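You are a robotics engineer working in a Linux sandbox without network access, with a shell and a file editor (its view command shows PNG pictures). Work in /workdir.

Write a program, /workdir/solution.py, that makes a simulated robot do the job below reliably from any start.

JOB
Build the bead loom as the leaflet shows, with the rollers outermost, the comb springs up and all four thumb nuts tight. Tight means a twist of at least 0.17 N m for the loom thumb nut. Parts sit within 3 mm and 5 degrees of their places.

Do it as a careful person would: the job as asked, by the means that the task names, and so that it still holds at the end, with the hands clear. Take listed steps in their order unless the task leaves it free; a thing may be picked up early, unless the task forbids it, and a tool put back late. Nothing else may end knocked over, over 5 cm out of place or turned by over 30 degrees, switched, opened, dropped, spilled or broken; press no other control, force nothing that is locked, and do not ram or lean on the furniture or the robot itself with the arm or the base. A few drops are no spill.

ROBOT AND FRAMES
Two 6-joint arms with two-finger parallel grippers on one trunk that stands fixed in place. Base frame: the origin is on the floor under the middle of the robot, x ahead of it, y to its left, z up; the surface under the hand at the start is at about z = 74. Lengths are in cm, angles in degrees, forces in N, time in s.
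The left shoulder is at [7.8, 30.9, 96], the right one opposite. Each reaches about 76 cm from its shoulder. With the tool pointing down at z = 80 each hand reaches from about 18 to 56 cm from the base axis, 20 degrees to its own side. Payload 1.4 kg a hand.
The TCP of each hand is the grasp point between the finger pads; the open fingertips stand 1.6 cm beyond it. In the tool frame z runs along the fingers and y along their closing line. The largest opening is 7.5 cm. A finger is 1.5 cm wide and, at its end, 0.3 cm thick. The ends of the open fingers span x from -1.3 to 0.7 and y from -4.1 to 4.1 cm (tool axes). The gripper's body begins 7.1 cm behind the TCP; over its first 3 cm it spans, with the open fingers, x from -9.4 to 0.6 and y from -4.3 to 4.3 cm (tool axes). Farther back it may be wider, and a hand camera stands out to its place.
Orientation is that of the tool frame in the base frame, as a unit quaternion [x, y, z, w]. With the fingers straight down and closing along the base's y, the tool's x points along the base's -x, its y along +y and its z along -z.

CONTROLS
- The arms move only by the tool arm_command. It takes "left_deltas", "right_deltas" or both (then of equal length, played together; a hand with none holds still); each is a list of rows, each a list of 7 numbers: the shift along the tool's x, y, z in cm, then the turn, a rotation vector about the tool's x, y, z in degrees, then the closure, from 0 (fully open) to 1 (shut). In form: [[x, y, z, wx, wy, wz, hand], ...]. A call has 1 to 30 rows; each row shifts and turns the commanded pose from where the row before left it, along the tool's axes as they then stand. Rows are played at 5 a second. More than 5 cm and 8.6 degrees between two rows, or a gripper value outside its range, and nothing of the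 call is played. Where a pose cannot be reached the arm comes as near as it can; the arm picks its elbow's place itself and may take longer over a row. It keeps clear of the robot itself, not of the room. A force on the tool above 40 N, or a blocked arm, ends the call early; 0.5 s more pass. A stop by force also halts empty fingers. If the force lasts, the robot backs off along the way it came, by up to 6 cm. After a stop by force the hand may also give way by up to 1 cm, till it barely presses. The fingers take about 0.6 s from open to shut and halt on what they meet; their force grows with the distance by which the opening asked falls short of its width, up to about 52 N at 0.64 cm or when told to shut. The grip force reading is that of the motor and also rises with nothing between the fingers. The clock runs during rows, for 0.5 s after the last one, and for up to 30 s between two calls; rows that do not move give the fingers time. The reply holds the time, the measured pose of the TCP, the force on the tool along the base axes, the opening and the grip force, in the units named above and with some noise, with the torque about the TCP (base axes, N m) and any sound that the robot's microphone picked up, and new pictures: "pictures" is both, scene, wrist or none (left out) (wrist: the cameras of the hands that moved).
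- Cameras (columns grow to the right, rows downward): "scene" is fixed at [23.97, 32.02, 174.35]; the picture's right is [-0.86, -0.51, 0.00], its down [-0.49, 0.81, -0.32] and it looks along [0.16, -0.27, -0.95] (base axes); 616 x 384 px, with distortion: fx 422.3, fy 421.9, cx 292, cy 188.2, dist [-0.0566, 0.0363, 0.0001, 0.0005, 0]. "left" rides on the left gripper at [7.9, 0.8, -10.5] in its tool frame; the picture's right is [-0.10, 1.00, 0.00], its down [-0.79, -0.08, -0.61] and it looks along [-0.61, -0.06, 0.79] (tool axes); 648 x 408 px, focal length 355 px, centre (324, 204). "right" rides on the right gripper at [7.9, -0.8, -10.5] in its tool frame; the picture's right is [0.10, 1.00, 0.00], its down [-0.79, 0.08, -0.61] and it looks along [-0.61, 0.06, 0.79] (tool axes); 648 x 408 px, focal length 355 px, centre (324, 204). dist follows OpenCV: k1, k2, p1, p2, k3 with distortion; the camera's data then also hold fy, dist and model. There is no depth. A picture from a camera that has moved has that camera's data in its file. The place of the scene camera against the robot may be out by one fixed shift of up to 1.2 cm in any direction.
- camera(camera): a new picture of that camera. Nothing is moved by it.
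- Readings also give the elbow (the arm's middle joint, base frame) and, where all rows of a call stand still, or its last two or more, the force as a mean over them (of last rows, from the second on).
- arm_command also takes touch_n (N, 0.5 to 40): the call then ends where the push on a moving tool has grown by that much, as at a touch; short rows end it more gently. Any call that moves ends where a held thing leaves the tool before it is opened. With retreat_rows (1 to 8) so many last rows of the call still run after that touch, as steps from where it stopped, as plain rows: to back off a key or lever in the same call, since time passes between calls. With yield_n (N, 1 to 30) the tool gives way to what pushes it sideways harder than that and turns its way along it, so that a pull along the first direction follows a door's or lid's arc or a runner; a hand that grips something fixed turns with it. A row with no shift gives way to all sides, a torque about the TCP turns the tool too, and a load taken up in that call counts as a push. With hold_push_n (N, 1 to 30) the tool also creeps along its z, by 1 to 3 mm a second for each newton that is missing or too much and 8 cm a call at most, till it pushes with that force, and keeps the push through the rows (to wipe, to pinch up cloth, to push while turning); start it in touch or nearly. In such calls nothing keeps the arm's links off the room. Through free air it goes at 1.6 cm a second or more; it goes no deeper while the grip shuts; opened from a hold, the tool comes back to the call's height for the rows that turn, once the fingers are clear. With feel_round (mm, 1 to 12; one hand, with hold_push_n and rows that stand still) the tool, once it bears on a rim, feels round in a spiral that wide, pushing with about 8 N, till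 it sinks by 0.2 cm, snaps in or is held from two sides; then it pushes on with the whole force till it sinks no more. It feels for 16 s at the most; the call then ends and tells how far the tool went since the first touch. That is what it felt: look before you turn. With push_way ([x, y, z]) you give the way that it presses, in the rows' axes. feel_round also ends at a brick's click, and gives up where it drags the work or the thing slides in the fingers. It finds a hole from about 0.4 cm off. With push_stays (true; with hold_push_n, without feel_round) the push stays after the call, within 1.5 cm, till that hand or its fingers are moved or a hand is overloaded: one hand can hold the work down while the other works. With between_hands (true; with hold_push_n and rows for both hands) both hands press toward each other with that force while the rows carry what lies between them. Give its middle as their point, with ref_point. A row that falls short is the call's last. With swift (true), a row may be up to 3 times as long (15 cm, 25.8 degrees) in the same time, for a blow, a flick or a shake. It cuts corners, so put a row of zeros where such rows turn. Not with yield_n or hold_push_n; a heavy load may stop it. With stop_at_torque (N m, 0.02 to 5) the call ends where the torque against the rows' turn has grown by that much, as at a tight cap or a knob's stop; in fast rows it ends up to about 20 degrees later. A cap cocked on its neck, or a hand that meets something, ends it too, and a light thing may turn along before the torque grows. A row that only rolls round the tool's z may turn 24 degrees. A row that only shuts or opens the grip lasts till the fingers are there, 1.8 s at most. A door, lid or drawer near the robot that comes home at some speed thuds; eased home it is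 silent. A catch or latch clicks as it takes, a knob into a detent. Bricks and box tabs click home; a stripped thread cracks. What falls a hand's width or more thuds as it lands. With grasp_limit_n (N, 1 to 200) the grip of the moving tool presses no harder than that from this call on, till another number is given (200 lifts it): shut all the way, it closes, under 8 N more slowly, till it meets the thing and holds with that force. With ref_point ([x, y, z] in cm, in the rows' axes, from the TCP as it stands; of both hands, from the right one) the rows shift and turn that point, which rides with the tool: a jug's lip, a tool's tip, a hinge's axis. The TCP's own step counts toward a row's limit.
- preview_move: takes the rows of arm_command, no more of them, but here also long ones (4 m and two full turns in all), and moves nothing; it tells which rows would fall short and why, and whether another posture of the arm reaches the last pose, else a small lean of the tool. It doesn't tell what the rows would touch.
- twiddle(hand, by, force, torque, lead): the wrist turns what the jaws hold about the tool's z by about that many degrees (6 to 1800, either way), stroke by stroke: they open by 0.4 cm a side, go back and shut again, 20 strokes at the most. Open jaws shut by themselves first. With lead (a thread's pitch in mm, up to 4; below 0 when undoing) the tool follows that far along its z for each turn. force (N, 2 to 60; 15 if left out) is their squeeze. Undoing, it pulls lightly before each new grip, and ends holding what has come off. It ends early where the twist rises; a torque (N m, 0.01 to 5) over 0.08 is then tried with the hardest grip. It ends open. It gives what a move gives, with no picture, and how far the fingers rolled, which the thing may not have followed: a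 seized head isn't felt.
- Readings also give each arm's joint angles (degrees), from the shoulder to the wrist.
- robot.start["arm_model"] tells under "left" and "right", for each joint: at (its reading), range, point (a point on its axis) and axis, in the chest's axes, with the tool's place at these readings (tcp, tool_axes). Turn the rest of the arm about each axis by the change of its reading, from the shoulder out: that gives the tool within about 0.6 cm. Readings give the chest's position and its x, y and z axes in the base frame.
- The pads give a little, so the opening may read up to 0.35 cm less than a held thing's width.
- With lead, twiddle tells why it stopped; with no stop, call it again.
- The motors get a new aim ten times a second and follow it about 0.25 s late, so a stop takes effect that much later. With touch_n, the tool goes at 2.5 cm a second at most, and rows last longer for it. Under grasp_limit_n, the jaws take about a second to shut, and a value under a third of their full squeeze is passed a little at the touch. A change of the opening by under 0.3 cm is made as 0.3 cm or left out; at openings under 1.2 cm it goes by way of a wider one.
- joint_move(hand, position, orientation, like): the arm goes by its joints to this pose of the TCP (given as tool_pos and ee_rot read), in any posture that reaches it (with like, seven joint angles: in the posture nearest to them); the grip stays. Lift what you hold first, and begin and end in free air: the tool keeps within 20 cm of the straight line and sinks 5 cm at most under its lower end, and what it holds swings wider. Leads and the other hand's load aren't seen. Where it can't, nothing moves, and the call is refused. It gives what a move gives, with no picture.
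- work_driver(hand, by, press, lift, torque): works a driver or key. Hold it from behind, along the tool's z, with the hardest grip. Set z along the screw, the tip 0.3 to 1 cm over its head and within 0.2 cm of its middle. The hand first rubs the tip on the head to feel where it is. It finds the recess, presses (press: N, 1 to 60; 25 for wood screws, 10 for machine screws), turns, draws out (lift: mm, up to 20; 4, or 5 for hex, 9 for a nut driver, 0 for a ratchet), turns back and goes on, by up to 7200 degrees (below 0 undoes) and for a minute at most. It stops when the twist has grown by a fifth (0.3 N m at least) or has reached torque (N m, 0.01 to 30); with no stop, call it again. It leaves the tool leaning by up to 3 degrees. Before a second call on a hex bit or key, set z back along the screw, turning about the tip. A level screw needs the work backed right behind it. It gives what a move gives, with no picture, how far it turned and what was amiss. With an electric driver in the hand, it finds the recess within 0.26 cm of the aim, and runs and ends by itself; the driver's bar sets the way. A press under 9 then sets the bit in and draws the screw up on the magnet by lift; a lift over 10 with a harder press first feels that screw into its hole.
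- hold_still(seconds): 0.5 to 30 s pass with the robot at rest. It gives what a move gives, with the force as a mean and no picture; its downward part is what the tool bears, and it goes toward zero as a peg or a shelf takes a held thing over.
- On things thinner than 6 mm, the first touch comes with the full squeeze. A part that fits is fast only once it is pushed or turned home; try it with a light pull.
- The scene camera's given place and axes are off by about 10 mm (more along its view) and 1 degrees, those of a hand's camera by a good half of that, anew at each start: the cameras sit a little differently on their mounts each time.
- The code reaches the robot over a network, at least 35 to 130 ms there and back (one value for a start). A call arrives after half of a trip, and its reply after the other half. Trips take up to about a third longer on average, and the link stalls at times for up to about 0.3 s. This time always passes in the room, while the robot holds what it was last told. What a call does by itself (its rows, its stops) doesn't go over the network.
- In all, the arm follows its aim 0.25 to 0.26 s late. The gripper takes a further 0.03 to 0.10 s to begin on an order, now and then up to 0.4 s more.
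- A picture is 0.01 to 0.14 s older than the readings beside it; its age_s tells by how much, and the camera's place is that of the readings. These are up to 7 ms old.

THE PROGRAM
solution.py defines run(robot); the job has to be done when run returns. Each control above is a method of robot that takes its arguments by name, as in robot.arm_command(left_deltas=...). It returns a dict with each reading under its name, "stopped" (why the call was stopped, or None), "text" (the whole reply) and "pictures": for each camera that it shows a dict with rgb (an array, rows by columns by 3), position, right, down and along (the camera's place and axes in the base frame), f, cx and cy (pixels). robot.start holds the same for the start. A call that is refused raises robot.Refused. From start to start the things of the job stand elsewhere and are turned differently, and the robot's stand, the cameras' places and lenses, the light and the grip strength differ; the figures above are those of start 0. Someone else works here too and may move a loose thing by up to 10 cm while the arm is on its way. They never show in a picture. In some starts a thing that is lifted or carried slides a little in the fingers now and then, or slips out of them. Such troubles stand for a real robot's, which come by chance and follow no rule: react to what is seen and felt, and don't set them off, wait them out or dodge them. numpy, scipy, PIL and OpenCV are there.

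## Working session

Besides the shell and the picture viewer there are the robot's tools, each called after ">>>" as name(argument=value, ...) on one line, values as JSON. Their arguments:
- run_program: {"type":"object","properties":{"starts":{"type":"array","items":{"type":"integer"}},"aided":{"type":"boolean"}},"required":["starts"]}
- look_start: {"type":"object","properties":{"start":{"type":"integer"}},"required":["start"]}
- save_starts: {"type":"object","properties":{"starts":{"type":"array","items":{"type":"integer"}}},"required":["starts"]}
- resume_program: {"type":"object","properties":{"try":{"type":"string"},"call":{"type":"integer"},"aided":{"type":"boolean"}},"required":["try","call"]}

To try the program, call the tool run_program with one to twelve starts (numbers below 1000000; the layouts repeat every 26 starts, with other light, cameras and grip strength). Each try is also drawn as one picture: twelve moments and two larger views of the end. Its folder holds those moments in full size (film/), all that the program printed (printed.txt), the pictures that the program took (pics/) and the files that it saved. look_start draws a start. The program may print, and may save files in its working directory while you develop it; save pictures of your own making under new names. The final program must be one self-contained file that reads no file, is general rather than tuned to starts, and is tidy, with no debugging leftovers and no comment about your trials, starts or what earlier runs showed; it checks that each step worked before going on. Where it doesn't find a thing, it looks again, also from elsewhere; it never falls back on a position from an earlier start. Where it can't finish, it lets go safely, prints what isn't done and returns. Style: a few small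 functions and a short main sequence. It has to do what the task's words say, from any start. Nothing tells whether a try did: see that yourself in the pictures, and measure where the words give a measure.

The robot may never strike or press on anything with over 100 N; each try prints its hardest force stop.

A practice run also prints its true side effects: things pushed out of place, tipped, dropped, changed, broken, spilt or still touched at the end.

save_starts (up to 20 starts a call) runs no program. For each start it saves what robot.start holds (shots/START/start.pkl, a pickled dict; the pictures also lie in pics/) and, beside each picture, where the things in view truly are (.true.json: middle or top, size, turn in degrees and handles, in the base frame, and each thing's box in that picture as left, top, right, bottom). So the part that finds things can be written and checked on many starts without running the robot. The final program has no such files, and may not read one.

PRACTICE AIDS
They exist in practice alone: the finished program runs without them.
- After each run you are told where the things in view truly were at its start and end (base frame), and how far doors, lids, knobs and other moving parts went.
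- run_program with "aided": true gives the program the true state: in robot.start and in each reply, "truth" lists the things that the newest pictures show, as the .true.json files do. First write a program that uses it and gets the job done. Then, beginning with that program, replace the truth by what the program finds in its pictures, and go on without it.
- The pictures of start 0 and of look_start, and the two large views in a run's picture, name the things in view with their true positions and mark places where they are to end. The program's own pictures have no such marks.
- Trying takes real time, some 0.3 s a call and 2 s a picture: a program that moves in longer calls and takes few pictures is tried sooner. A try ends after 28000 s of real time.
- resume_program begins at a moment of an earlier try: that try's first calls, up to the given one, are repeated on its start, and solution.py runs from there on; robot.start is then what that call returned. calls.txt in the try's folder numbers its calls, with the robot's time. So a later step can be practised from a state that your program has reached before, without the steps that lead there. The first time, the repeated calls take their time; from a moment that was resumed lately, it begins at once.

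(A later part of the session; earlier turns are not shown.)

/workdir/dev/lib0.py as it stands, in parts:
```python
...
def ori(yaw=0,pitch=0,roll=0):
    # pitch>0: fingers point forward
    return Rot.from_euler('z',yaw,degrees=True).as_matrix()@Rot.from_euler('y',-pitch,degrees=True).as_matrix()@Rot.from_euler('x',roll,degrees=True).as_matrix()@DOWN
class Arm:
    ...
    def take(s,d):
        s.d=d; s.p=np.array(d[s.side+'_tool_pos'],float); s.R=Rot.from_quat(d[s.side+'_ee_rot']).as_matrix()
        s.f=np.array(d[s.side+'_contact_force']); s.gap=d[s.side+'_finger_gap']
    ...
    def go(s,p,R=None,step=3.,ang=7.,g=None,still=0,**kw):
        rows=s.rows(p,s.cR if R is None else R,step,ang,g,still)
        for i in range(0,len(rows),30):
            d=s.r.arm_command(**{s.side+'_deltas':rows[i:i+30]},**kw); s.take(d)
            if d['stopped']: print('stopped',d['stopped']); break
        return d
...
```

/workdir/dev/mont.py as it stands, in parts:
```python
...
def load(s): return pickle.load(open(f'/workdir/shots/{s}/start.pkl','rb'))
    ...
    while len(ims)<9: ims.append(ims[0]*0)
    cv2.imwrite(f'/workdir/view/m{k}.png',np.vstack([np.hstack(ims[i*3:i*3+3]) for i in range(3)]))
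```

View /workdir/runs/004_start0/film.png

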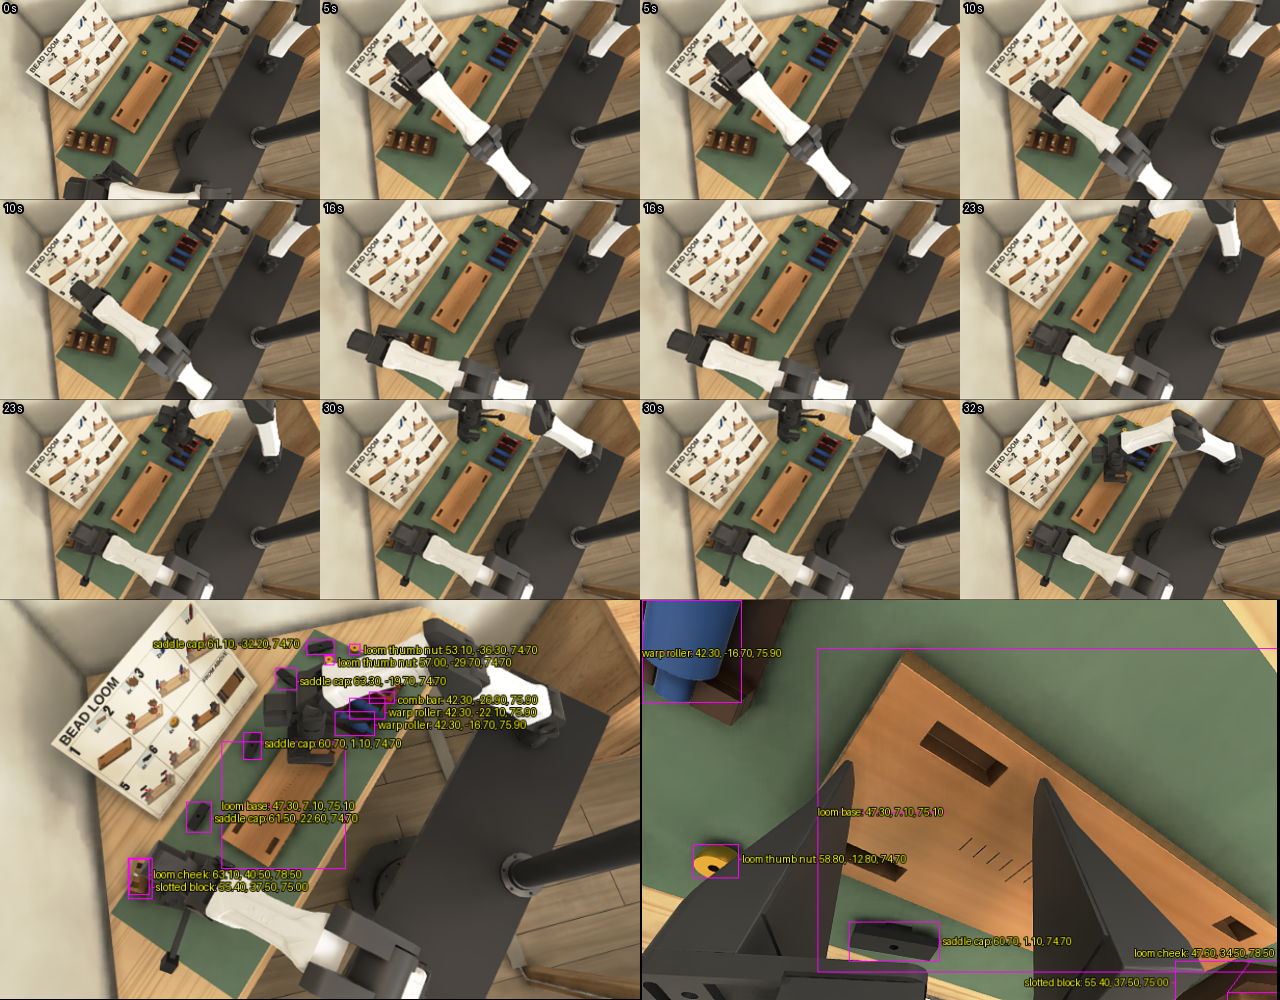

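```bash
cd /workdir; cat > dev/grid.py <<'E'
import sys,cv2,numpy as np,os
# usage: grid.py out cols scale files...
out,cols,sc=sys.argv[1],int(sys.argv[2]),float(sys.argv[3])
ims=[]
for f in sys.argv[4:]:
    crop=None
    if ':' in f: f,c=f.split(':'); crop=[int(x) for x in c.split(',')]
    im=cv2.imread(f)
    if crop: im=im[crop[1]:crop[3],crop[0]:crop[2]]
    im=cv2.resize(im,None,fx=sc,fy=sc,interpolation=cv2.INTER_CUBIC if sc>1 else cv2.INTER_AREA)
    cv2.putText(im,os.path.basename(f)[:-4],(5,15),0,0.5,(0,255,255),1); ims.append(im)
H=max(i.shape[0] for i in ims);W=max(i.shape[1] for i in ims)
ims=[cv2.copyMakeBorder(i,0,H-i.shape[0],0,W-i.shape[1],0) for i in ims]
while len(ims)%cols: ims.append(ims[0]*0)
cv2.imwrite('/workdir/view/'+out+'.png',np.vstack([np.hstack(ims[i:i+cols]) for i in range(0,len(ims),cols)]))
E
cd runs/004_start0/pics; python3 ../../../dev/grid.py a 3 1 002_left.png 003_left.png 007_left.png 008_left.png 011_left.png 012_left.png 013_left.png 016_left.png 017_left.png 018_right.png 020_right.png 021_right.png
```

```text
(no output)
```

View /workdir/view/a.png

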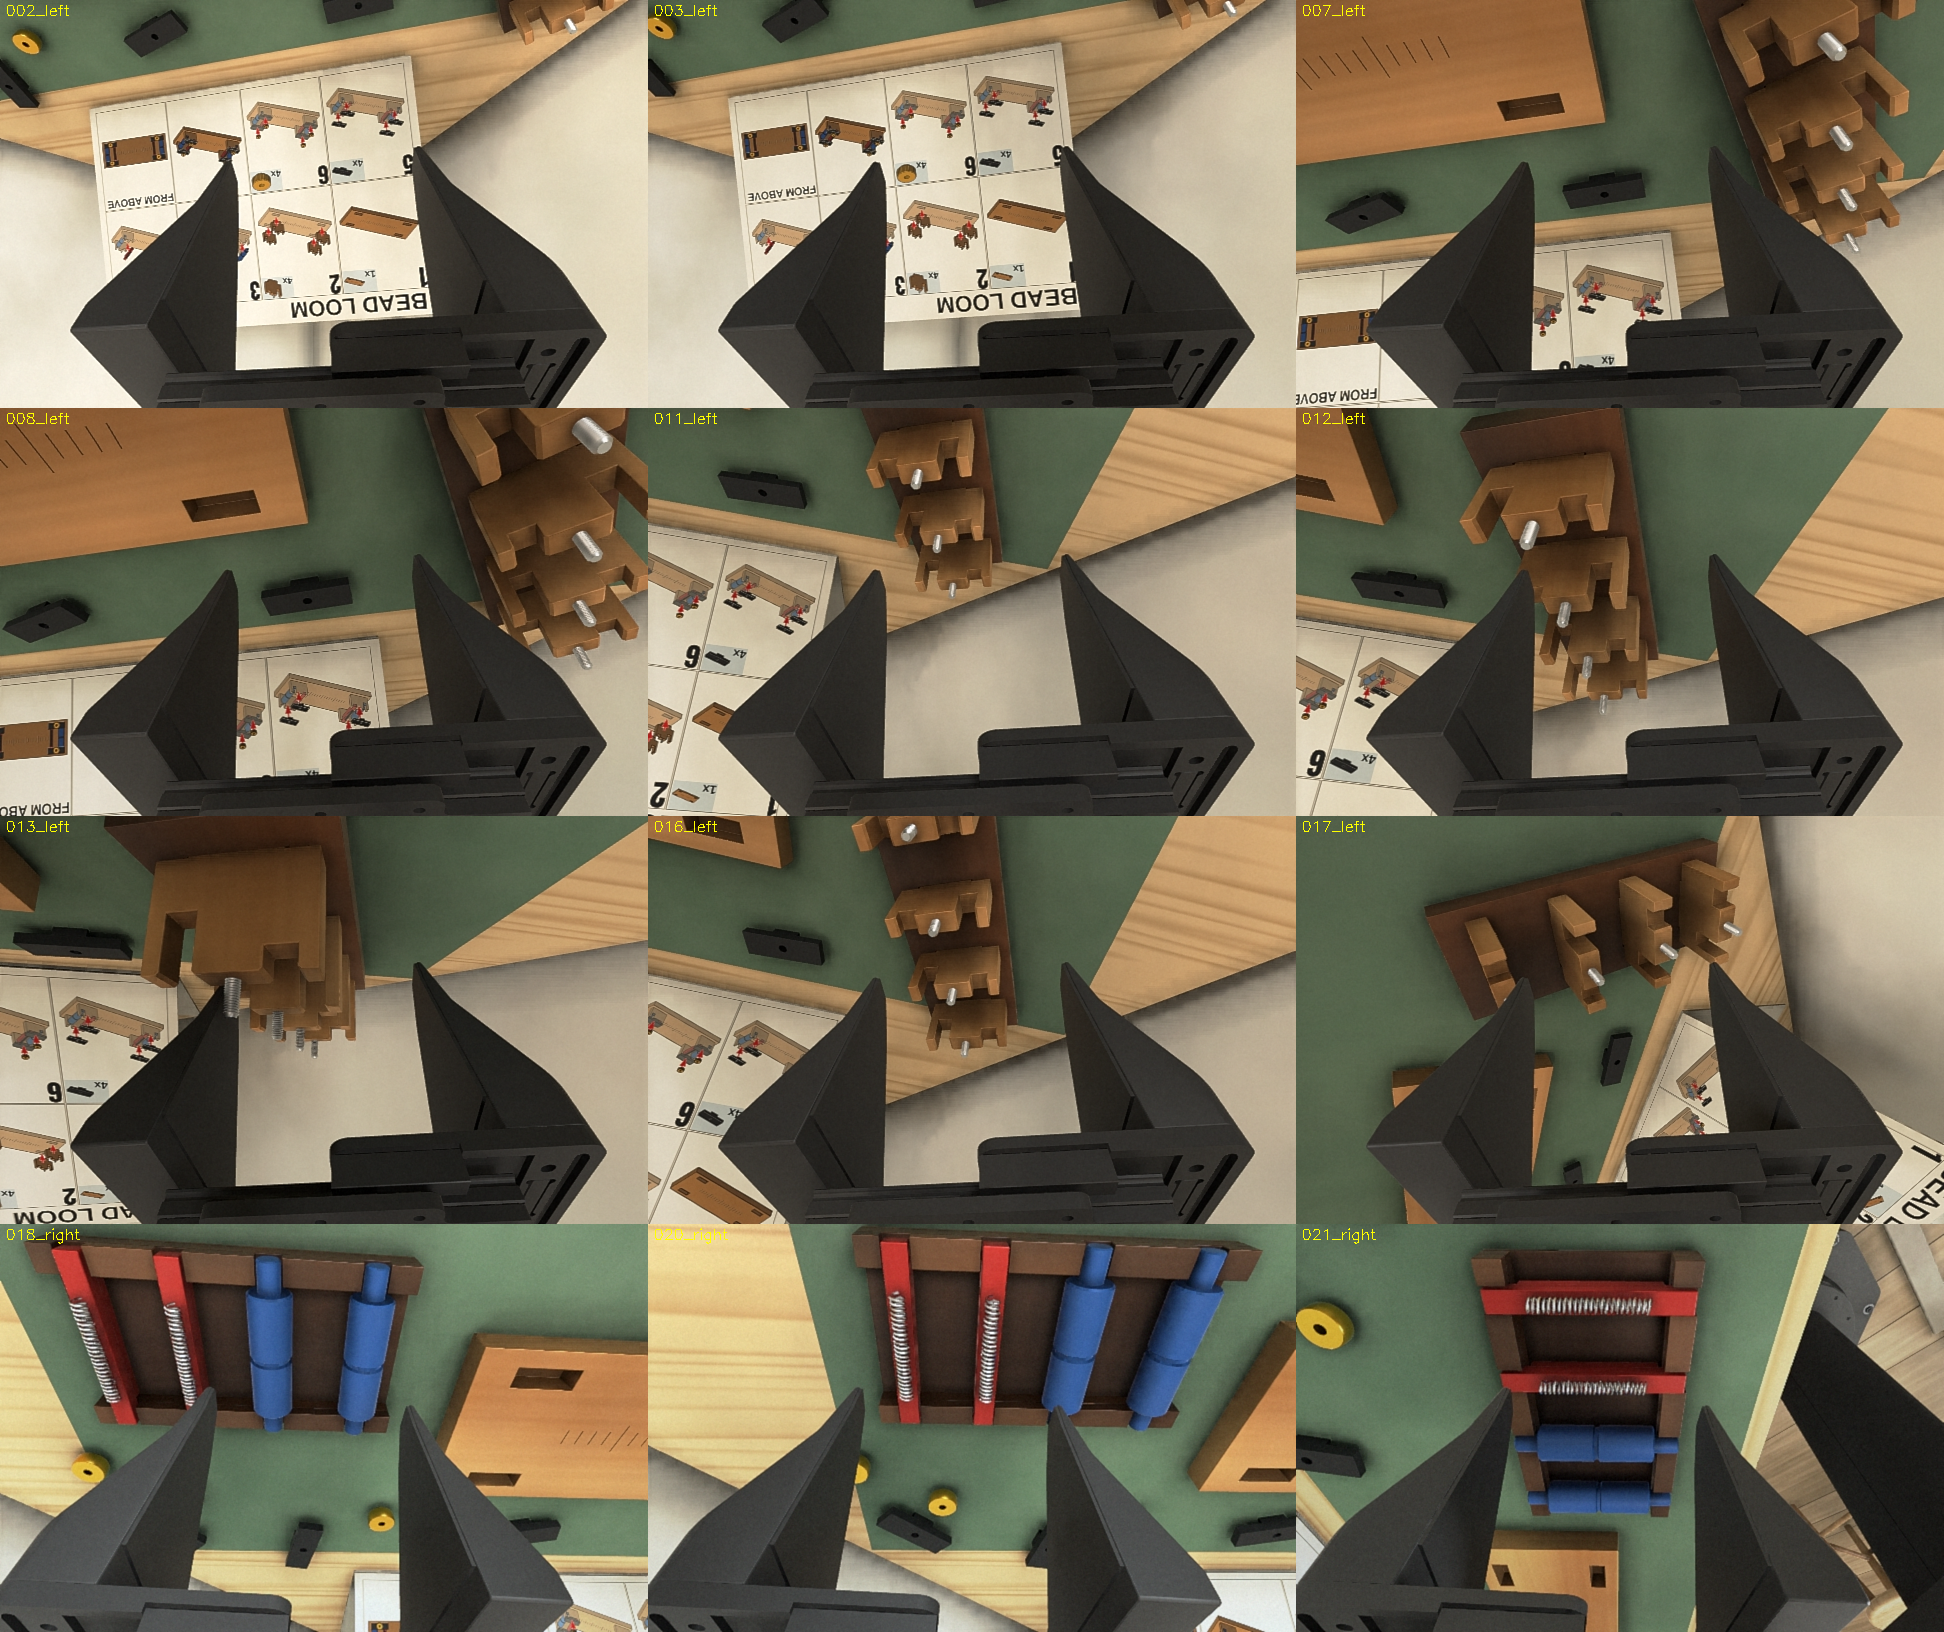

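```bash
cd /workdir; python3 -c "
import cv2,numpy as np
a=cv2.imread('runs/004_start0/pics/003_left.png')[::-1,::-1]
a=cv2.resize(a[70:380,190:590],None,fx=3.5,fy=3.5,interpolation=cv2.INTER_CUBIC)
cv2.imwrite('view/a.png',a)
a=cv2.imread('runs/004_start0/pics/013_left.png')[::-1,::-1]
a=cv2.resize(a[150:408,250:648],None,fx=3.5,fy=3.5,interpolation=cv2.INTER_CUBIC)
cv2.imwrite('view/b.png',a)
"
```

```text
(no output)
```

View /workdir/view/a.png

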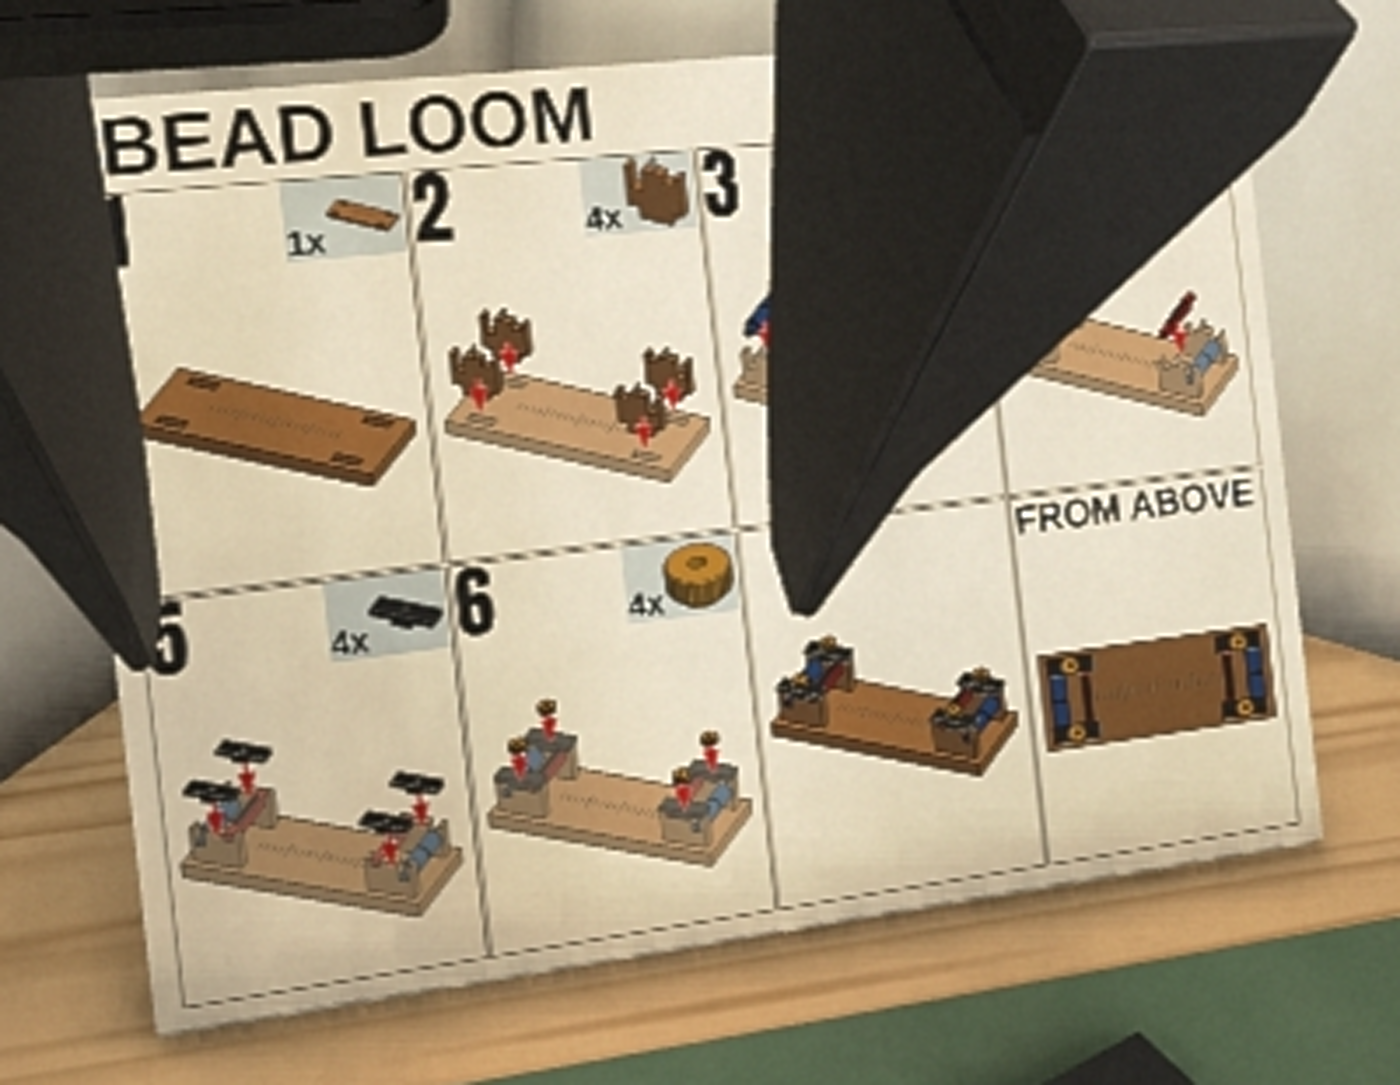

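View /workdir/view/b.png

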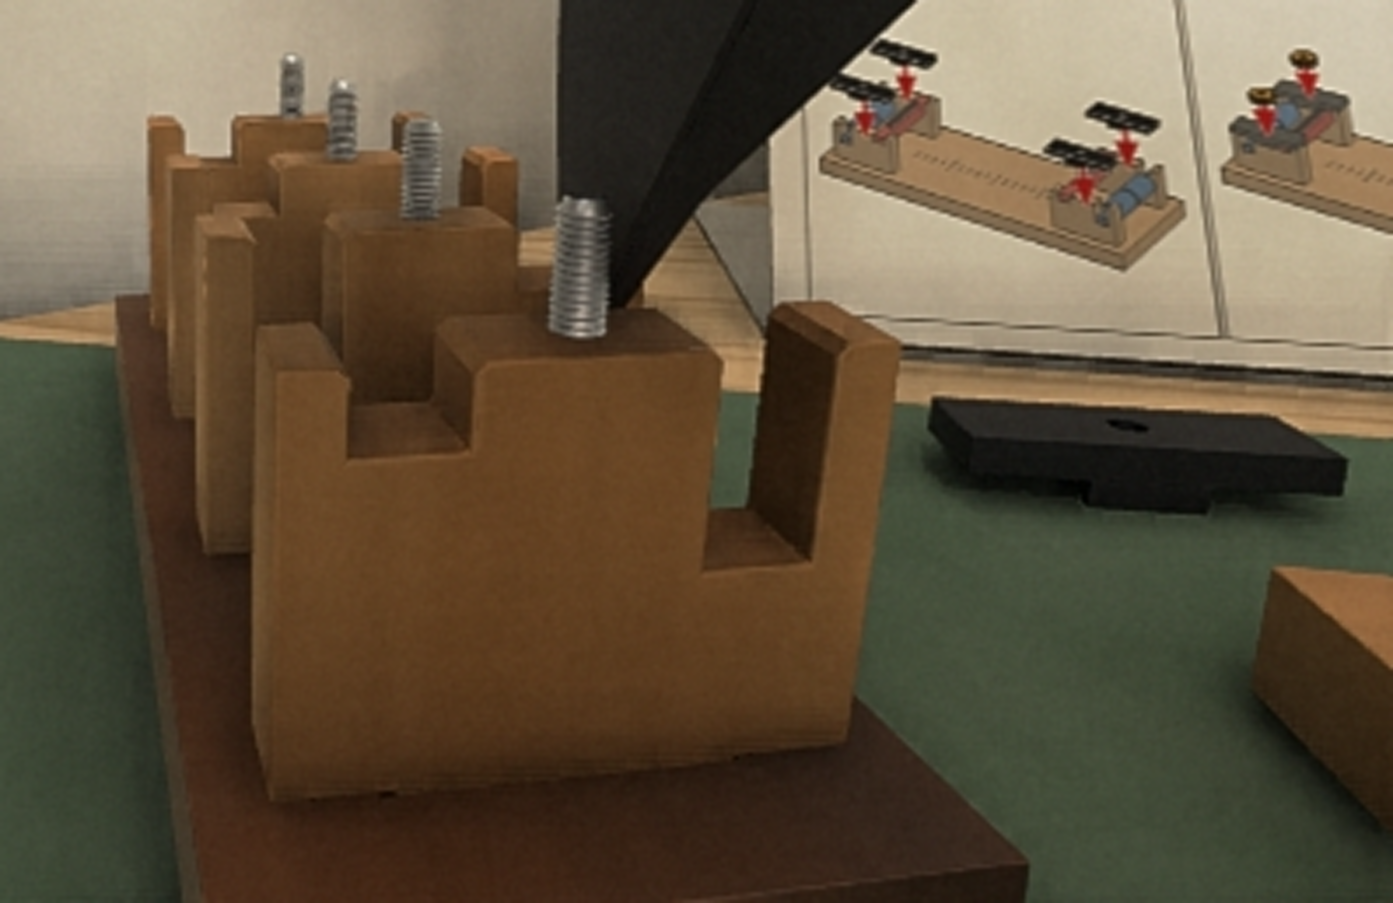

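```bash
cd /workdir
python3 - <<'E'
import pickle,numpy as np
np.set_printoptions(precision=3,suppress=True,linewidth=200)
for s in range(0,26,3):
    d=pickle.load(open(f'shots/{s}/start.pkl','rb'))
    print(s,d['chest position'],[(c,d[c]['f'],d[c]['cx'],d[c]['cy'],d[c].get('dist'),d[c]['rgb'].shape) if c in d else (c,d['pictures'][c]['f'],d['pictures'][c]['cx'],d['pictures'][c]['cy'],d['pictures'][c].get('dist')) for c in ('left','right','scene')])
    for side in ('left','right'):
        m=d['arm_model'][side]; P=np.array(m['point']);A=np.array(m['axis']);T=np.array(m['tool_axes']);t=np.array(m['tcp'])
        # wrist centre
        a,b=A[5],A[6]; x=np.linalg.lstsq(np.c_[a,-b],P[6]-P[5],rcond=None)[0]; W=P[5]+a*x[0]; W2=P[6]+b*x[1]
        u=P[3]-P[1]; f=P[4]-P[3]; w=W-P[4]; n=A[1]; rad=np.cross(n,[0,0,1])
        ang=lambda v: np.degrees(np.arctan2(v@rad,v[2]))
        q=m['at']
        print('  ',side,'sh',(P[1]-P[0])@rad,P[1][2],'L',np.linalg.norm(u).round(3),np.linalg.norm(f).round(3),np.linalg.norm(w).round(3),'W',T@(W-t),np.linalg.norm(W-W2).round(3),'ang',np.array([ang(u)-q[1],ang(f)-q[1]-q[3],ang(w)-q[1]-q[3]-q[4]]),'lat',np.array([u@n,f@n,w@n,(P[1]-P[0])@n]))
        from scipy.spatial.transform import Rotation as Rot
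        R=Rot.from_quat(d[side+'_ee_rot']).as_matrix(); pic=d['pictures'][side] if 'pictures' in d else d[side]
        print('      cam',T@(pic['position']-np.array(d[side+'_tool_pos'])),T@pic['right'],T@pic['along'])
E
```

```text
0 [0.0, 0.01, 96.0] [('left', 354.7, 324.0, 204.0, None), ('right', 354.7, 324.0, 204.0, None), ('scene', 422.3, 292.0, 188.2, array([-0.057,  0.036,  0.   ,  0.001,  0.   ]))]
   left sh 2.0039449999999994 0.0 L 26.396 25.221 7.404 W [ -4.401   0.002 -16.63 ] 0.004 ang [   0.001  -13.77  -359.99 ] lat [-0.002  0.001  0.005 -0.003]
      cam [  7.921   0.714 -10.469] [-0.097  0.995  0.002] [-0.61  -0.061  0.79 ]
   right sh 2.0024070000000003 0.0 L 26.401 25.231 7.394 W [ -4.407   0.008 -16.63 ] 0.0 ang [ -0.013 -13.742  -0.022] lat [ 0.003 -0.006  0.004  0.001]
      cam [  7.988  -0.712 -10.491] [0.098 0.995 0.003] [-0.61   0.058  0.79 ]
3 [-0.0, 0.0, 95.99] [('left', 354.7, 324.0, 204.0, None), ('right', 354.7, 324.0, 204.0, None), ('scene', 446.3, 292.0, 188.2, array([-0.057,  0.036,  0.   ,  0.001,  0.   ]))]
   left sh 1.9947800000000009 0.0 L 26.4 25.225 7.396 W [ -4.402  -0.001 -16.632] 0.004 ang [  0.014 -13.755   0.01 ] lat [ 0.001  0.001 -0.004 -0.002]
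      cam [  7.991   0.778 -10.453] [-0.098  0.995 -0.001] [-0.609 -0.059  0.791]
   right sh 2.0008269999999992 0.0 L 26.396 25.224 7.396 W [ -4.398  -0.001 -16.627] 0.006 ang [ -0.003 -13.757   0.016] lat [ 0.005 -0.002 -0.007  0.002]
      cam [  7.917  -0.643 -10.464] [ 0.097  0.995 -0.001] [-0.609  0.06   0.791]
6 [0.0, 0.0, 96.01] [('left', 354.7, 324.0, 204.0, None), ('right', 354.7, 324.0, 204.0, None), ('scene', 507.6, 292.0, 188.2, array([-0.057,  0.036,  0.   ,  0.001,  0.   ]))]
   left sh 1.9991440000000003 0.0 L 26.403 25.223 7.405 W [ -4.396  -0.006 -16.63 ] 0.007 ang [   0.005  -13.763 -359.946] lat [-0.003  0.004 -0.003  0.   ]
      cam [  7.922   0.718 -10.492] [-0.097  0.995  0.001] [-0.608 -0.06   0.791]
   right sh 2.0047860000000006 0.0 L 26.396 25.223 7.399 W [ -4.402  -0.005 -16.635] 0.009 ang [ -0.007 -13.771   0.021] lat [ 0.001 -0.001 -0.006  0.002]
      cam [  8.05   -0.838 -10.472] [0.098 0.995 0.001] [-0.608  0.059  0.792]
9 [0.01, 0.01, 96.0] [('left', 354.7, 324.0, 204.0, None), ('right', 354.7, 324.0, 204.0, None), ('scene', 368.7, 292.0, 188.2, array([-0.057,  0.036,  0.   ,  0.001,  0.   ]))]
   left sh 2.004864 0.0 L 26.4 25.223 7.401 W [ -4.399   0.001 -16.634] 0.0 ang [  -0.004  -13.763 -360.004] lat [-0.003  0.01  -0.004 -0.003]
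      cam [  7.895   0.827 -10.514] [-0.097  0.995 -0.002] [-0.609 -0.058  0.791]
   right sh 1.9969880000000004 0.0 L 26.405 25.229 7.395 W [ -4.398  -0.003 -16.636] 0.0 ang [  0.003 -13.745   0.075] lat [-0.01   0.009 -0.007  0.006]
      cam [  7.823  -0.882 -10.489] [ 0.098  0.995 -0.001] [-0.61   0.061  0.79 ]
12 [0.01, -0.01, 96.01] [('left', 354.7, 324.0, 204.0, None), ('right', 354.7, 324.0, 204.0, None), ('scene', 507.6, 292.0, 188.2, array([-0.057,  0.036,  0.   ,  0.001,  0.   ]))]
   left sh 1.9980490000000004 0.0 L 26.4 25.224 7.406 W [ -4.399   0.008 -16.625] 0.008 ang [  -0.001  -13.774 -360.037] lat [ 0.002 -0.006  0.01  -0.003]
      cam [  7.938   0.742 -10.481] [-0.099  0.995 -0.001] [-0.61  -0.059  0.79 ]
   right sh 1.9964880000000003 0.0 L 26.407 25.222 7.401 W [ -4.403  -0.004 -16.628] 0.003 ang [  0.006 -13.753  -0.024] lat [-0.003 -0.004  0.003  0.005]
      cam [  8.06   -0.773 -10.484] [ 0.096  0.995 -0.001] [-0.61  0.06  0.79]
15 [0.01, -0.0, 96.01] [('left', 354.7, 324.0, 204.0, None), ('right', 354.7, 324.0, 204.0, None), ('scene', 463.4, 292.0, 188.2, array([-0.057,  0.036,  0.   ,  0.001,  0.   ]))]
   left sh 1.9996300000000007 0.0 L 26.399 25.219 7.394 W [ -4.395   0.004 -16.636] 0.0 ang [  -0.001  -13.757 -360.012] lat [ 0.005 -0.003  0.007 -0.008]
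      cam [  7.934   0.756 -10.504] [-0.097  0.995 -0.   ] [-0.609 -0.059  0.791]
   right sh 2.0008689999999993 0.0 L 26.399 25.229 7.402 W [ -4.404   0.004 -16.628] 0.005 ang [ -0.01  -13.77   -0.001] lat [-0.003  0.002 -0.003  0.005]
      cam [  7.978  -0.704 -10.471] [ 0.098  0.995 -0.   ] [-0.609  0.06   0.791]
18 [-0.0, -0.01, 96.01] [('left', 354.7, 324.0, 204.0, None), ('right', 354.7, 324.0, 204.0, None), ('scene', 507.6, 292.0, 188.2, array([-0.057,  0.036,  0.   ,  0.001,  0.   ]))]
   left sh 2.0007979999999996 0.0 L 26.401 25.226 7.399 W [ -4.403   0.001 -16.626] 0.005 ang [  -0.016  -13.761 -360.036] lat [ 0.003  0.002  0.005 -0.008]
      cam [  7.889   0.823 -10.488] [-0.099  0.995 -0.001] [-0.609 -0.06   0.79 ]
   right sh 1.9947830000000006 0.0 L 26.399 25.224 7.395 W [ -4.403  -0.001 -16.635] 0.003 ang [  0.013 -13.761  -0.019] lat [ 0.002 -0.002 -0.004  0.003]
      cam [  7.872  -0.92  -10.502] [ 0.096  0.995 -0.   ] [-0.61   0.059  0.79 ]
21 [0.01, -0.0, 96.0] [('left', 354.7, 324.0, 204.0, None), ('right', 354.7, 324.0, 204.0, None), ('scene', 380.3, 292.0, 188.2, array([-0.057,  0.036,  0.   ,  0.001,  0.   ]))]
   left sh 1.9972280000000002 0.0 L 26.399 25.23 7.397 W [ -4.398   0.003 -16.638] 0.0 ang [   0.001  -13.77  -359.967] lat [ 0.005 -0.004  0.004 -0.003]
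      cam [  7.931   0.847 -10.474] [-0.096  0.995  0.   ] [-0.608 -0.059  0.792]
   right sh 1.9955420000000001 0.0 L 26.4 25.213 7.396 W [ -4.395   0.002 -16.632] 0.002 ang [  0.023 -13.767  -0.05 ] lat [ 0.004 -0.005  0.003  0.001]
      cam [  7.79   -0.816 -10.495] [ 0.099  0.995 -0.   ] [-0.608  0.061  0.791]
24 [0.01, 0.02, 95.98] [('left', 354.7, 324.0, 204.0, None), ('right', 354.7, 324.0, 204.0, None), ('scene', 344.2, 292.0, 188.2, array([-0.057,  0.036,  0.   ,  0.001,  0.   ]))]
   left sh 2.0038139999999998 0.0 L 26.4 25.216 7.402 W [ -4.402  -0.005 -16.624] 0.003 ang [  -0.005  -13.756 -360.034] lat [-0.002  0.001  0.004 -0.004]
      cam [  7.966   0.757 -10.448] [-0.099  0.995 -0.   ] [-0.609 -0.06   0.791]
   right sh 1.9947160000000002 0.0 L 26.401 25.228 7.404 W [ -4.395  -0.001 -16.625] 0.001 ang [  0.003 -13.773   0.035] lat [ 0.006 -0.004 -0.003 -0.001]
      cam [  7.939  -0.699 -10.488] [ 0.096  0.995 -0.   ] [-0.609  0.059  0.791]
```

```bash
cd /workdir; cat > dev/kin.py <<'E'
import numpy as np
from scipy.spatial.transform import Rotation as Rot
DOWN=np.diag([-1.,1,-1])
def rx(a): c,s=np.cos(np.radians(a)),np.sin(np.radians(a)); return np.array([[1,0,0],[0,c,-s],[0,s,c]])
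def ry(a): c,s=np.cos(np.radians(a)),np.sin(np.radians(a)); return np.array([[c,0,s],[0,1,0],[-s,0,c]])
def rz(a): c,s=np.cos(np.radians(a)),np.sin(np.radians(a)); return np.array([[c,-s,0],[s,c,0],[0,0,1]])
SH={'left':np.array([6.,30,96]),'right':np.array([6.,-30,96])}
L0,L1,L2,L3,BEND=2.0,26.4,25.224,7.4,13.76
WT=np.array([4.4,0,16.63])
LO=np.array([-148,-88,2,-88,-88,-118.]);HI=np.array([148,118,175,88,88,118.])
def fk(side,q):
    a=np.radians([q[1],q[1]+q[2]-BEND,q[1]+q[2]+q[3]]); L=np.array([L1,L2,L3])
    Z=rz(q[0]); R=Z@ry(q[1]+q[2]+q[3]-180)@rx(q[4])@rz(q[5])@DOWN
    return SH[side]+Z@[L0+L@np.sin(a),0,L@np.cos(a)]+R@WT,R
def ik(side,p,R):
    W=p-R@WT-SH[side]; q1=np.degrees(np.arctan2(W[1],W[0]))
    M=rz(-q1)@R@DOWN
    q5=-np.degrees(np.arcsin(np.clip(M[1,2],-1,1))); ph=np.degrees(np.arctan2(M[0,2],M[2,2])); q6=np.degrees(np.arctan2(M[1,0],M[1,1]))
    a=np.radians(ph+180); r=np.hypot(W[0],W[1])-L0-L3*np.sin(a); z=W[2]-L3*np.cos(a)
    c=(r*r+z*z-L1*L1-L2*L2)/(2*L1*L2)
    if abs(c)>1: return None
    e=np.arccos(c); q2=np.degrees(np.arctan2(r,z)-np.arctan2(L2*np.sin(e),L1+L2*np.cos(e))); q3=np.degrees(e)+BEND
    return np.array([q1,q2,q3,ph+180-q2-q3,q5,q6])
def readq(side,d):
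    q=d[side+'_joint angles']; s=1 if side=='left' else -1
    return np.array([-s*q[0],q[1],q[3],q[4],s*(q[5]-90),s*q[6]])
E
python3 - <<'E'
import sys; sys.path.insert(0,'dev')
from kin import *
import pickle
np.set_printoptions(precision=2,suppress=True,linewidth=200)
for s in range(0,26,5):
    d=pickle.load(open(f'shots/{s}/start.pkl','rb'))
    for side in SH:
        q=readq(side,d); p,R=fk(side,q); P=np.array(d[side+'_tool_pos']);Rm=Rot.from_quat(d[side+'_ee_rot']).as_matrix()
        print(side,p-P,np.degrees(Rot.from_matrix(R@Rm.T).as_rotvec()),ik(side,P,Rm)-q)
E
cat dev/lib0.py dev/kin.py > solution.py; cat >> solution.py <<'E'
def run(robot):
    A=Arm(robot,'left')
    def err(tag):
        q=ik('left',A.p,A.R); qc=ik('left',A.cp,A.cR)
        print(tag,'q-qc',q-qc,'q',q,'dp',A.p-A.cp,'F',A.f,A.d['left_wrist_torque'])
    print(robot.preview_move(left_deltas=[[0,0,0,0,0,0,0]])['text'])
    print(robot.preview_move(left_deltas=[[-10,0,0,0,0,0,0],[-40,0,0,0,0,0,0]])['text'])
    p=np.array([44,20,88.]);R=ori(0,0)
    d=robot.joint_move(hand='left',position=list(p),orientation=list(Rot.from_matrix(R).as_quat())); A.take(d); print(d['text']); A.cp=p;A.cR=R
    err('jm')
    q0=ik('left',p,R)
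    A.go(p,R,still=2);err('still')
    for j in range(6):
        for dq in (3,0,-3,0):
            q=q0.copy();q[j]+=dq
            A.go(*fk('left',q),still=2);err(f'j{j} {dq}')
    for dq in (3,2.5,2,1.5,1,0.5,0,-0.25,-0.5,-0.75,-1,-1.25,-1.5,-1.75,-2,-2.25,-2.5,-2.75,-3):
        A.go(*fk('left',q0+dq),still=0);err(f'all {dq}')
    A.take(robot.hold_still(seconds=3));err('held')
    A.take(robot.hold_still(seconds=10));err('held')
    for k in range(3):
        A.go(*fk('left',q0+np.random.randn(6)*5)); err('rand')
        rows=[]
        for i,a in enumerate(np.linspace(2.5,0,12)):
            rows+=A.rows(*fk('left',q0+a*(-1)**i),step=5,ang=8.5)
        A.take(robot.arm_command(left_deltas=rows));err('dither %d t %.1f'%(len(rows),A.d['time']))
E
```

```text
left [ 0.02 -0.    0.01] [ 0.1  -0.05 -0.02] [ 0.06  0.03  0.    0.05 -0.07 -0.04]
right [-0.01 -0.02  0.02] [ 0.06 -0.09  0.06] [ 0.04  0.12 -0.07  0.05 -0.04 -0.1 ]
left [-0.   -0.03  0.01] [-0.08  0.07  0.01] [ 0.02 -0.06  0.07 -0.11  0.03 -0.03]
right [ 0.02 -0.01 -0.02] [-0.01  0.01 -0.08] [ 0.04 -0.03 -0.    0.01  0.01  0.04]
left [0.02 0.   0.01] [ 0.03 -0.03 -0.12] [ 0.03  0.01  0.02  0.01 -0.01  0.09]
right [-0.01 -0.04  0.02] [-0.03  0.06 -0.05] [ 0.05  0.01  0.01 -0.09 -0.01 -0.  ]
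left [0.02 0.01 0.  ] [-0.02  0.07  0.09] [ 0.01 -0.11  0.12 -0.08 -0.02 -0.1 ]
right [-0.03  0.01 -0.01] [0.04 0.04 0.14] [-0.03  0.03 -0.08  0.03 -0.06 -0.11]
left [-0.03 -0.01  0.02] [-0.07 -0.05 -0.01] [-0.06  0.08 -0.02 -0.05  0.08  0.07]
right [0.01 0.01 0.03] [-0.02  0.01  0.11] [-0.04  0.01  0.05 -0.05  0.02 -0.06]
left [ 0.01  0.01 -0.01] [-0.05  0.1  -0.01] [-0.07 -0.07  0.03 -0.03  0.09  0.07]
right [-0.    0.02 -0.02] [-0.02  0.13  0.02] [-0.08 -0.07  0.   -0.04  0.07  0.06]
```

>>> run_program(starts=[0,3], aided=true)

```text
start 0: the program ran to its end; ended at 78 s after 55 calls; force stops 0; side effects: none; picture: runs/005_start0/film.png
truly, at the start (base frame, cm): loom base middle [47.3, 7.1, 75.1], turned -90.0 degrees; loom cheek middle [47.6, 34.6, 78.5], turned -69.0 degrees; saddle cap middle [61.5, 22.6, 74.7], turned -87.0 degrees; loom cheek middle [52.8, 36.6, 78.5], turned 111.0 degrees; saddle cap middle [60.7, 1.1, 74.7], turned -74.0 degrees; loom cheek middle [57.9, 38.5, 78.5], turned -69.0 degrees; saddle cap middle [63.3, -19.7, 74.7], turned 169.0 degrees; loom cheek middle [63.1, 40.5, 78.5], turned -69.0 degrees; saddle cap middle [61.1, -32.2, 74.7], turned 48.0 degrees; warp roller middle [42.3, -16.7, 75.9], turned -90.0 degrees; comb bar middle [42.3, -26.9, 75.9], turned -90.0 degrees; warp roller middle [42.3, -22.1, 75.9], turned -90.0 degrees; comb bar middle [42.3, -31.5, 75.9], turned -90.0 degrees; loom thumb nut middle [34.3, -37.8, 74.7], turned -52.0 degrees; loom thumb nut middle [58.8, -12.8, 74.7], turned -26.0 degrees; loom thumb nut middle [53.1, -36.3, 74.7], turned -46.0 degrees
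truly, at the end (base frame, cm): loom base middle [47.3, 7.1, 75.1], turned -90.0 degrees; loom cheek middle [47.6, 34.6, 78.5], turned -69.0 degrees; saddle cap middle [61.5, 22.6, 74.7], turned -87.0 degrees; loom cheek middle [52.8, 36.6, 78.5], turned 111.0 degrees; saddle cap middle [60.7, 1.1, 74.7], turned -74.0 degrees; loom cheek middle [57.9, 38.5, 78.5], turned -69.0 degrees; saddle cap middle [63.3, -19.7, 74.7], turned 169.0 degrees; loom cheek middle [63.1, 40.5, 78.5], turned -69.0 degrees; saddle cap middle [61.1, -32.2, 74.7], turned 48.0 degrees; warp roller middle [42.3, -16.7, 75.9], turned -90.0 degrees; comb bar middle [42.3, -26.9, 75.9], turned -90.0 degrees; warp roller middle [42.3, -22.1, 75.9], turned -90.0 degrees; comb bar middle [42.3, -31.5, 75.9], turned -90.0 degrees; loom thumb nut middle [34.3, -37.8, 74.7], turned -52.0 degrees; loom thumb nut middle [58.8, -12.8, 74.7], turned -26.0 degrees; loom thumb nut middle [53.1, -36.3, 74.7], turned -46.0 degrees
0, -0.01]
all -1.25 q-qc [0.68 2.44 0.84 1.09 0.87 0.78] q [-13.84  40.5   74.07  66.05  -0.38  12.8 ] dp [-0.97  0.94 -1.87] F [ 0.8  0.3 -1.3] [0.06, 0.0, 0.03]
all -1.5 q-qc [0.33 2.54 0.53 1.2  1.08 0.95] q [-14.44  40.35  73.52  65.91  -0.42  12.72] dp [-0.92  0.73 -1.85] F [ 0.8  0.4 -0.1] [0.02, 0.01, 0.01]
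all -1.75 q-qc [0.56 2.52 0.73 1.17 1.24 1.11] q [-14.46  40.09  73.46  65.62  -0.51  12.63] dp [-0.92  0.94 -1.94] F [-0.6  0.2 -1.1] [0.05, 0.0, 0.06]
all -2 q-qc [0.61 2.34 0.87 1.14 0.98 1.  ] q [-14.66  39.65  73.35  65.34  -1.02  12.27] dp [-0.95  0.92 -1.89] F [ 0.2  0.  -1.6] [0.04, 0.0, 0.01]
all -2.25 q-qc [0.68 2.42 0.78 1.21 0.8  0.87] q [-14.84  39.48  73.01  65.16  -1.45  11.89] dp [-0.92  0.93 -1.92] F [ 2.  -0.7 -1.5] [0.03, 0.03, 0.04]
all -2.5 q-qc [0.51 1.96 0.79 1.07 0.91 0.99] q [-15.26  38.77  72.78  64.77  -1.59  11.76] dp [-0.83  0.81 -1.64] F [ 0.1 -0.1 -0.7] [0.02, 0.0, 0.05]
all -2.75 q-qc [0.49 1.92 1.09 0.94 1.07 1.06] q [-15.53  38.48  72.83  64.4   -1.68  11.58] dp [-0.89  0.86 -1.76] F [ 1.4 -0.6 -1. ] [0.04, 0.06, 0.03]
all -3 q-qc [0.53 2.14 0.63 1.16 1.04 1.2 ] q [-15.74  38.45  72.11  64.36  -1.96  11.47] dp [-0.76  0.84 -1.74] F [ 0.9  0.7 -1.6] [0.01, -0.01, 0.06]
held q-qc [0.38 2.12 0.46 1.23 1.07 1.11] q [-15.89  38.44  71.94  64.44  -1.93  11.38] dp [-0.74  0.74 -1.66] F [ 1.2  0.4 -0.7] [0.05, 0.03, 0.01]
held q-qc [0.34 1.92 0.4  1.1  0.93 1.05] q [-15.93  38.23  71.89  64.31  -2.07  11.32] dp [-0.66  0.65 -1.5 ] F [ 1.  -0.1 -1.4] [0.02, 0.07, 0.0]
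rand q-qc [ 0.22  1.97  0.35 -0.68 -1.47  1.02] q [-15.83  38.25  67.56  64.39  -0.95  11.31] dp [-0.07 -0.33 -1.55] F [ 0.8 -0.7 -1. ] [-0.05, -0.03, 0.0]
dither 21 t 66.1 q-qc [ 0.03  0.38 -0.01  0.21 -0.02 -0.15] q [-13.24  39.69  74.48  66.41  -0.02  13.12] dp [-0.13  0.06 -0.23] F [ 1.3 -0.9  0.2] [0.02, 0.01, -0.02]
rand q-qc [ 0.4   1.49 -0.7   1.39  1.09 -1.26] q [-16.13  36.02  76.3   63.71  -2.21  15.63] dp [-0.21  0.77 -0.7 ] F [ 2.5 -0.7  0.8] [0.07, 0.03, -0.05]
dither 20 t 71.7 q-qc [ 0.05 -0.05  0.56 -0.18 -0.08 -0.28] q [-13.22  39.26  75.05  66.03  -0.08  12.99] dp [-0.19  0.08 -0.18] F [-0.9 -0.2 -0.2] [-0.01, -0.01, -0.03]
rand q-qc [-0.43 -0.38  0.08  1.69  1.36 -0.97] q [-11.92  39.51  63.96  64.96  -3.73  13.79] dp [-0.71  0.27  0.16] F [-1.9 -0.2 -1.3] [0.04, 0.03, -0.03]
dither 21 t 77.6 q-qc [ 0.06  0.1  -0.17  0.27 -0.16 -0.18] q [-13.21  39.41  74.31  66.47  -0.16  13.09] dp [-0.04  0.02  0.02] F [-0.6 -0.7 -0.5] [0.0, 0.0, -0.04]

start 3: the program ran to its end; ended at 76 s after 55 calls; force stops 0; side effects: none; picture: runs/005_start3/film.png
truly, at the start (base frame, cm): loom base middle [36.7, 10.6, 75.1], turned -90.0 degrees; loom cheek middle [28.9, 39.5, 78.5], turned -84.0 degrees; saddle cap middle [48.1, 32.8, 74.7], turned 48.0 degrees; loom cheek middle [34.4, 40.1, 78.5], turned 96.0 degrees; saddle cap middle [51.4, 14.7, 74.7], turned -91.0 degrees; loom cheek middle [39.8, 40.7, 78.5], turned -84.0 degrees; saddle cap middle [51.7, 4.0, 74.7], turned -97.0 degrees; loom cheek middle [45.3, 41.3, 78.5], turned -84.0 degrees; saddle cap middle [52.2, -27.4, 74.7], turned 89.0 degrees; warp roller middle [46.8, -9.1, 75.2], turned -45.0 degrees; comb bar middle [45.1, -25.6, 75.2], turned -37.0 degrees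; warp roller middle [31.7, -18.6, 75.9], turned -90.0 degrees; comb bar middle [25.6, -33.6, 75.2], turned 42.0 degrees; loom thumb nut middle [49.3, -33.7, 74.7], turned 55.0 degrees; loom thumb nut middle [55.0, -17.7, 74.7], turned -113.0 degrees; loom thumb nut middle [50.5, -15.6, 74.7], turned -131.0 degrees
truly, at the end (base frame, cm): loom base middle [36.7, 10.6, 75.1], turned -90.0 degrees; loom cheek middle [28.9, 39.5, 78.5], turned -84.0 degrees; saddle cap middle [48.1, 32.8, 74.7], turned 48.0 degrees; loom cheek middle [34.4, 40.1, 78.5], turned 96.0 degrees; saddle cap middle [51.4, 14.7, 74.7], turned -91.0 degrees; loom cheek middle [39.8, 40.7, 78.5], turned -84.0 degrees; saddle cap middle [51.7, 4.0, 74.7], turned -97.0 degrees; loom cheek middle [45.3, 41.3, 78.5], turned -84.0 degrees; saddle cap middle [52.2, -27.4, 74.7], turned 89.0 degrees; warp roller middle [46.8, -9.1, 75.2], turned -45.0 degrees; comb bar middle [45.1, -25.6, 75.2], turned -37.0 degrees; warp roller middle [31.7, -18.6, 75.9], turned -90.0 degrees; loom thumb nut middle [49.3, -33.7, 74.7], turned 55.0 degrees; loom thumb nut middle [55.0, -17.7, 74.7], turned -113.0 degrees; loom thumb nut middle [50.5, -15.6, 74.7], turned -131.0 degrees; loom thumb nut middle [24.8, -5.9, 74.7], turned -132.0 degrees
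, 0.0]
all -1.25 q-qc [0.33 2.24 1.18 0.99 1.09 0.91] q [-14.19  40.3   74.42  65.94  -0.16  12.93] dp [-1.12  0.78 -1.88] F [-0.1  0.1 -0.9] [0.06, 0.06, 0.05]
all -1.5 q-qc [0.37 2.4  0.44 1.08 1.05 0.91] q [-14.4   40.21  73.43  65.78  -0.45  12.68] dp [-0.8   0.72 -1.73] F [-0.2  0.7 -1.8] [0.05, 0.02, 0.06]
all -1.75 q-qc [0.38 2.27 0.51 1.12 1.02 1.06] q [-14.64  39.83  73.24  65.57  -0.73  12.58] dp [-0.81  0.72 -1.69] F [ 1.  -0.5 -0.6] [0.05, 0.02, 0.02]
all -2 q-qc [0.56 2.47 0.76 1.32 0.82 0.71] q [-14.71  39.78  73.24  65.52  -1.18  11.98] dp [-1.01  0.87 -1.92] F [-0.5  1.  -0.9] [0.0, 0.03, 0.0]
all -2.25 q-qc [0.36 2.2  0.83 1.08 1.12 0.96] q [-15.16  39.26  73.07  65.04  -1.13  11.98] dp [-0.91  0.78 -1.81] F [ 1.4  0.4 -1.2] [0.03, 0.04, 0.02]
all -2.5 q-qc [0.38 2.05 1.17 1.   1.17 1.1 ] q [-15.39  38.86  73.16  64.71  -1.33  11.87] dp [-1.    0.83 -1.86] F [ 0.5  0.  -2.3] [0.07, 0.03, 0.04]
all -2.75 q-qc [0.4  2.21 1.13 1.11 1.19 1.02] q [-15.62  38.77  72.87  64.56  -1.56  11.54] dp [-1.02  0.87 -1.97] F [ 1.5  0.5 -2.2] [0.02, 0.02, 0.05]
all -3 q-qc [0.42 2.07 1.37 1.02 1.25 0.71] q [-15.85  38.38  72.85  64.22  -1.75  10.98] dp [-1.04  0.94 -2.  ] F [ 0.3 -0.3 -1.5] [0.05, 0.03, 0.05]
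held q-qc [0.34 2.11 1.03 1.2  1.28 0.69] q [-15.94  38.42  72.52  64.4   -1.72  10.96] dp [-0.98  0.87 -1.89] F [ 1.   0.5 -1.5] [0.06, 0.01, 0.05]
held q-qc [0.25 1.82 1.   1.03 1.17 0.67] q [-16.02  38.13  72.49  64.23  -1.83  10.94] dp [-0.89  0.75 -1.68] F [ 0.2  0.2 -2. ] [0.02, 0.03, 0.05]
rand q-qc [-0.27 -1.45 -0.67  1.34  0.91 -0.93] q [-13.03  40.28  83.76  63.75  -5.15  12.1 ] dp [0.15 0.14 1.16] F [-0.1 -1.   2.4] [0.05, 0.03, -0.02]
dither 20 t 65.0 q-qc [ 0.03  0.11 -0.07  0.16 -0.16  0.08] q [-13.24  39.42  74.41  66.36  -0.16  13.35] dp [-0.05 -0.02 -0.03] F [ 0.2  0.2 -1.1] [0.03, -0.04, -0.01]
rand q-qc [-0.3  -1.18 -0.23  1.16 -1.31 -1.1 ] q [-11.56  39.38  74.66  66.01   2.36  19.12] dp [-0.32 -0.45  0.96] F [-2.  -0.4  0.1] [-0.06, 0.06, -0.03]
dither 20 t 70.6 q-qc [-0.03  0.52  0.31  0.09 -0.1   0.03] q [-13.3   39.83  74.79  66.29  -0.1   13.3 ] dp [-0.27  0.01 -0.44] F [-1.   0.  -0.9] [0.01, 0.01, 0.02]
rand q-qc [ 0.24 -1.43  1.64  0.2  -1.68 -1.71] q [-13.82  45.37  71.95  65.99   4.72  21.53] dp [-0.73 -0.03  0.44] F [-3.7  0.7 -1.1] [-0.04, 0.05, -0.08]
dither 19 t 75.9 q-qc [ 0.19  0.43  0.76 -0.02 -0.04  0.15] q [-13.08  39.75  75.24  66.18  -0.04  13.43] dp [-0.39  0.2  -0.55] F [-1.6  0.2 -0.5] [-0.04, -0.03, -0.03]
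```

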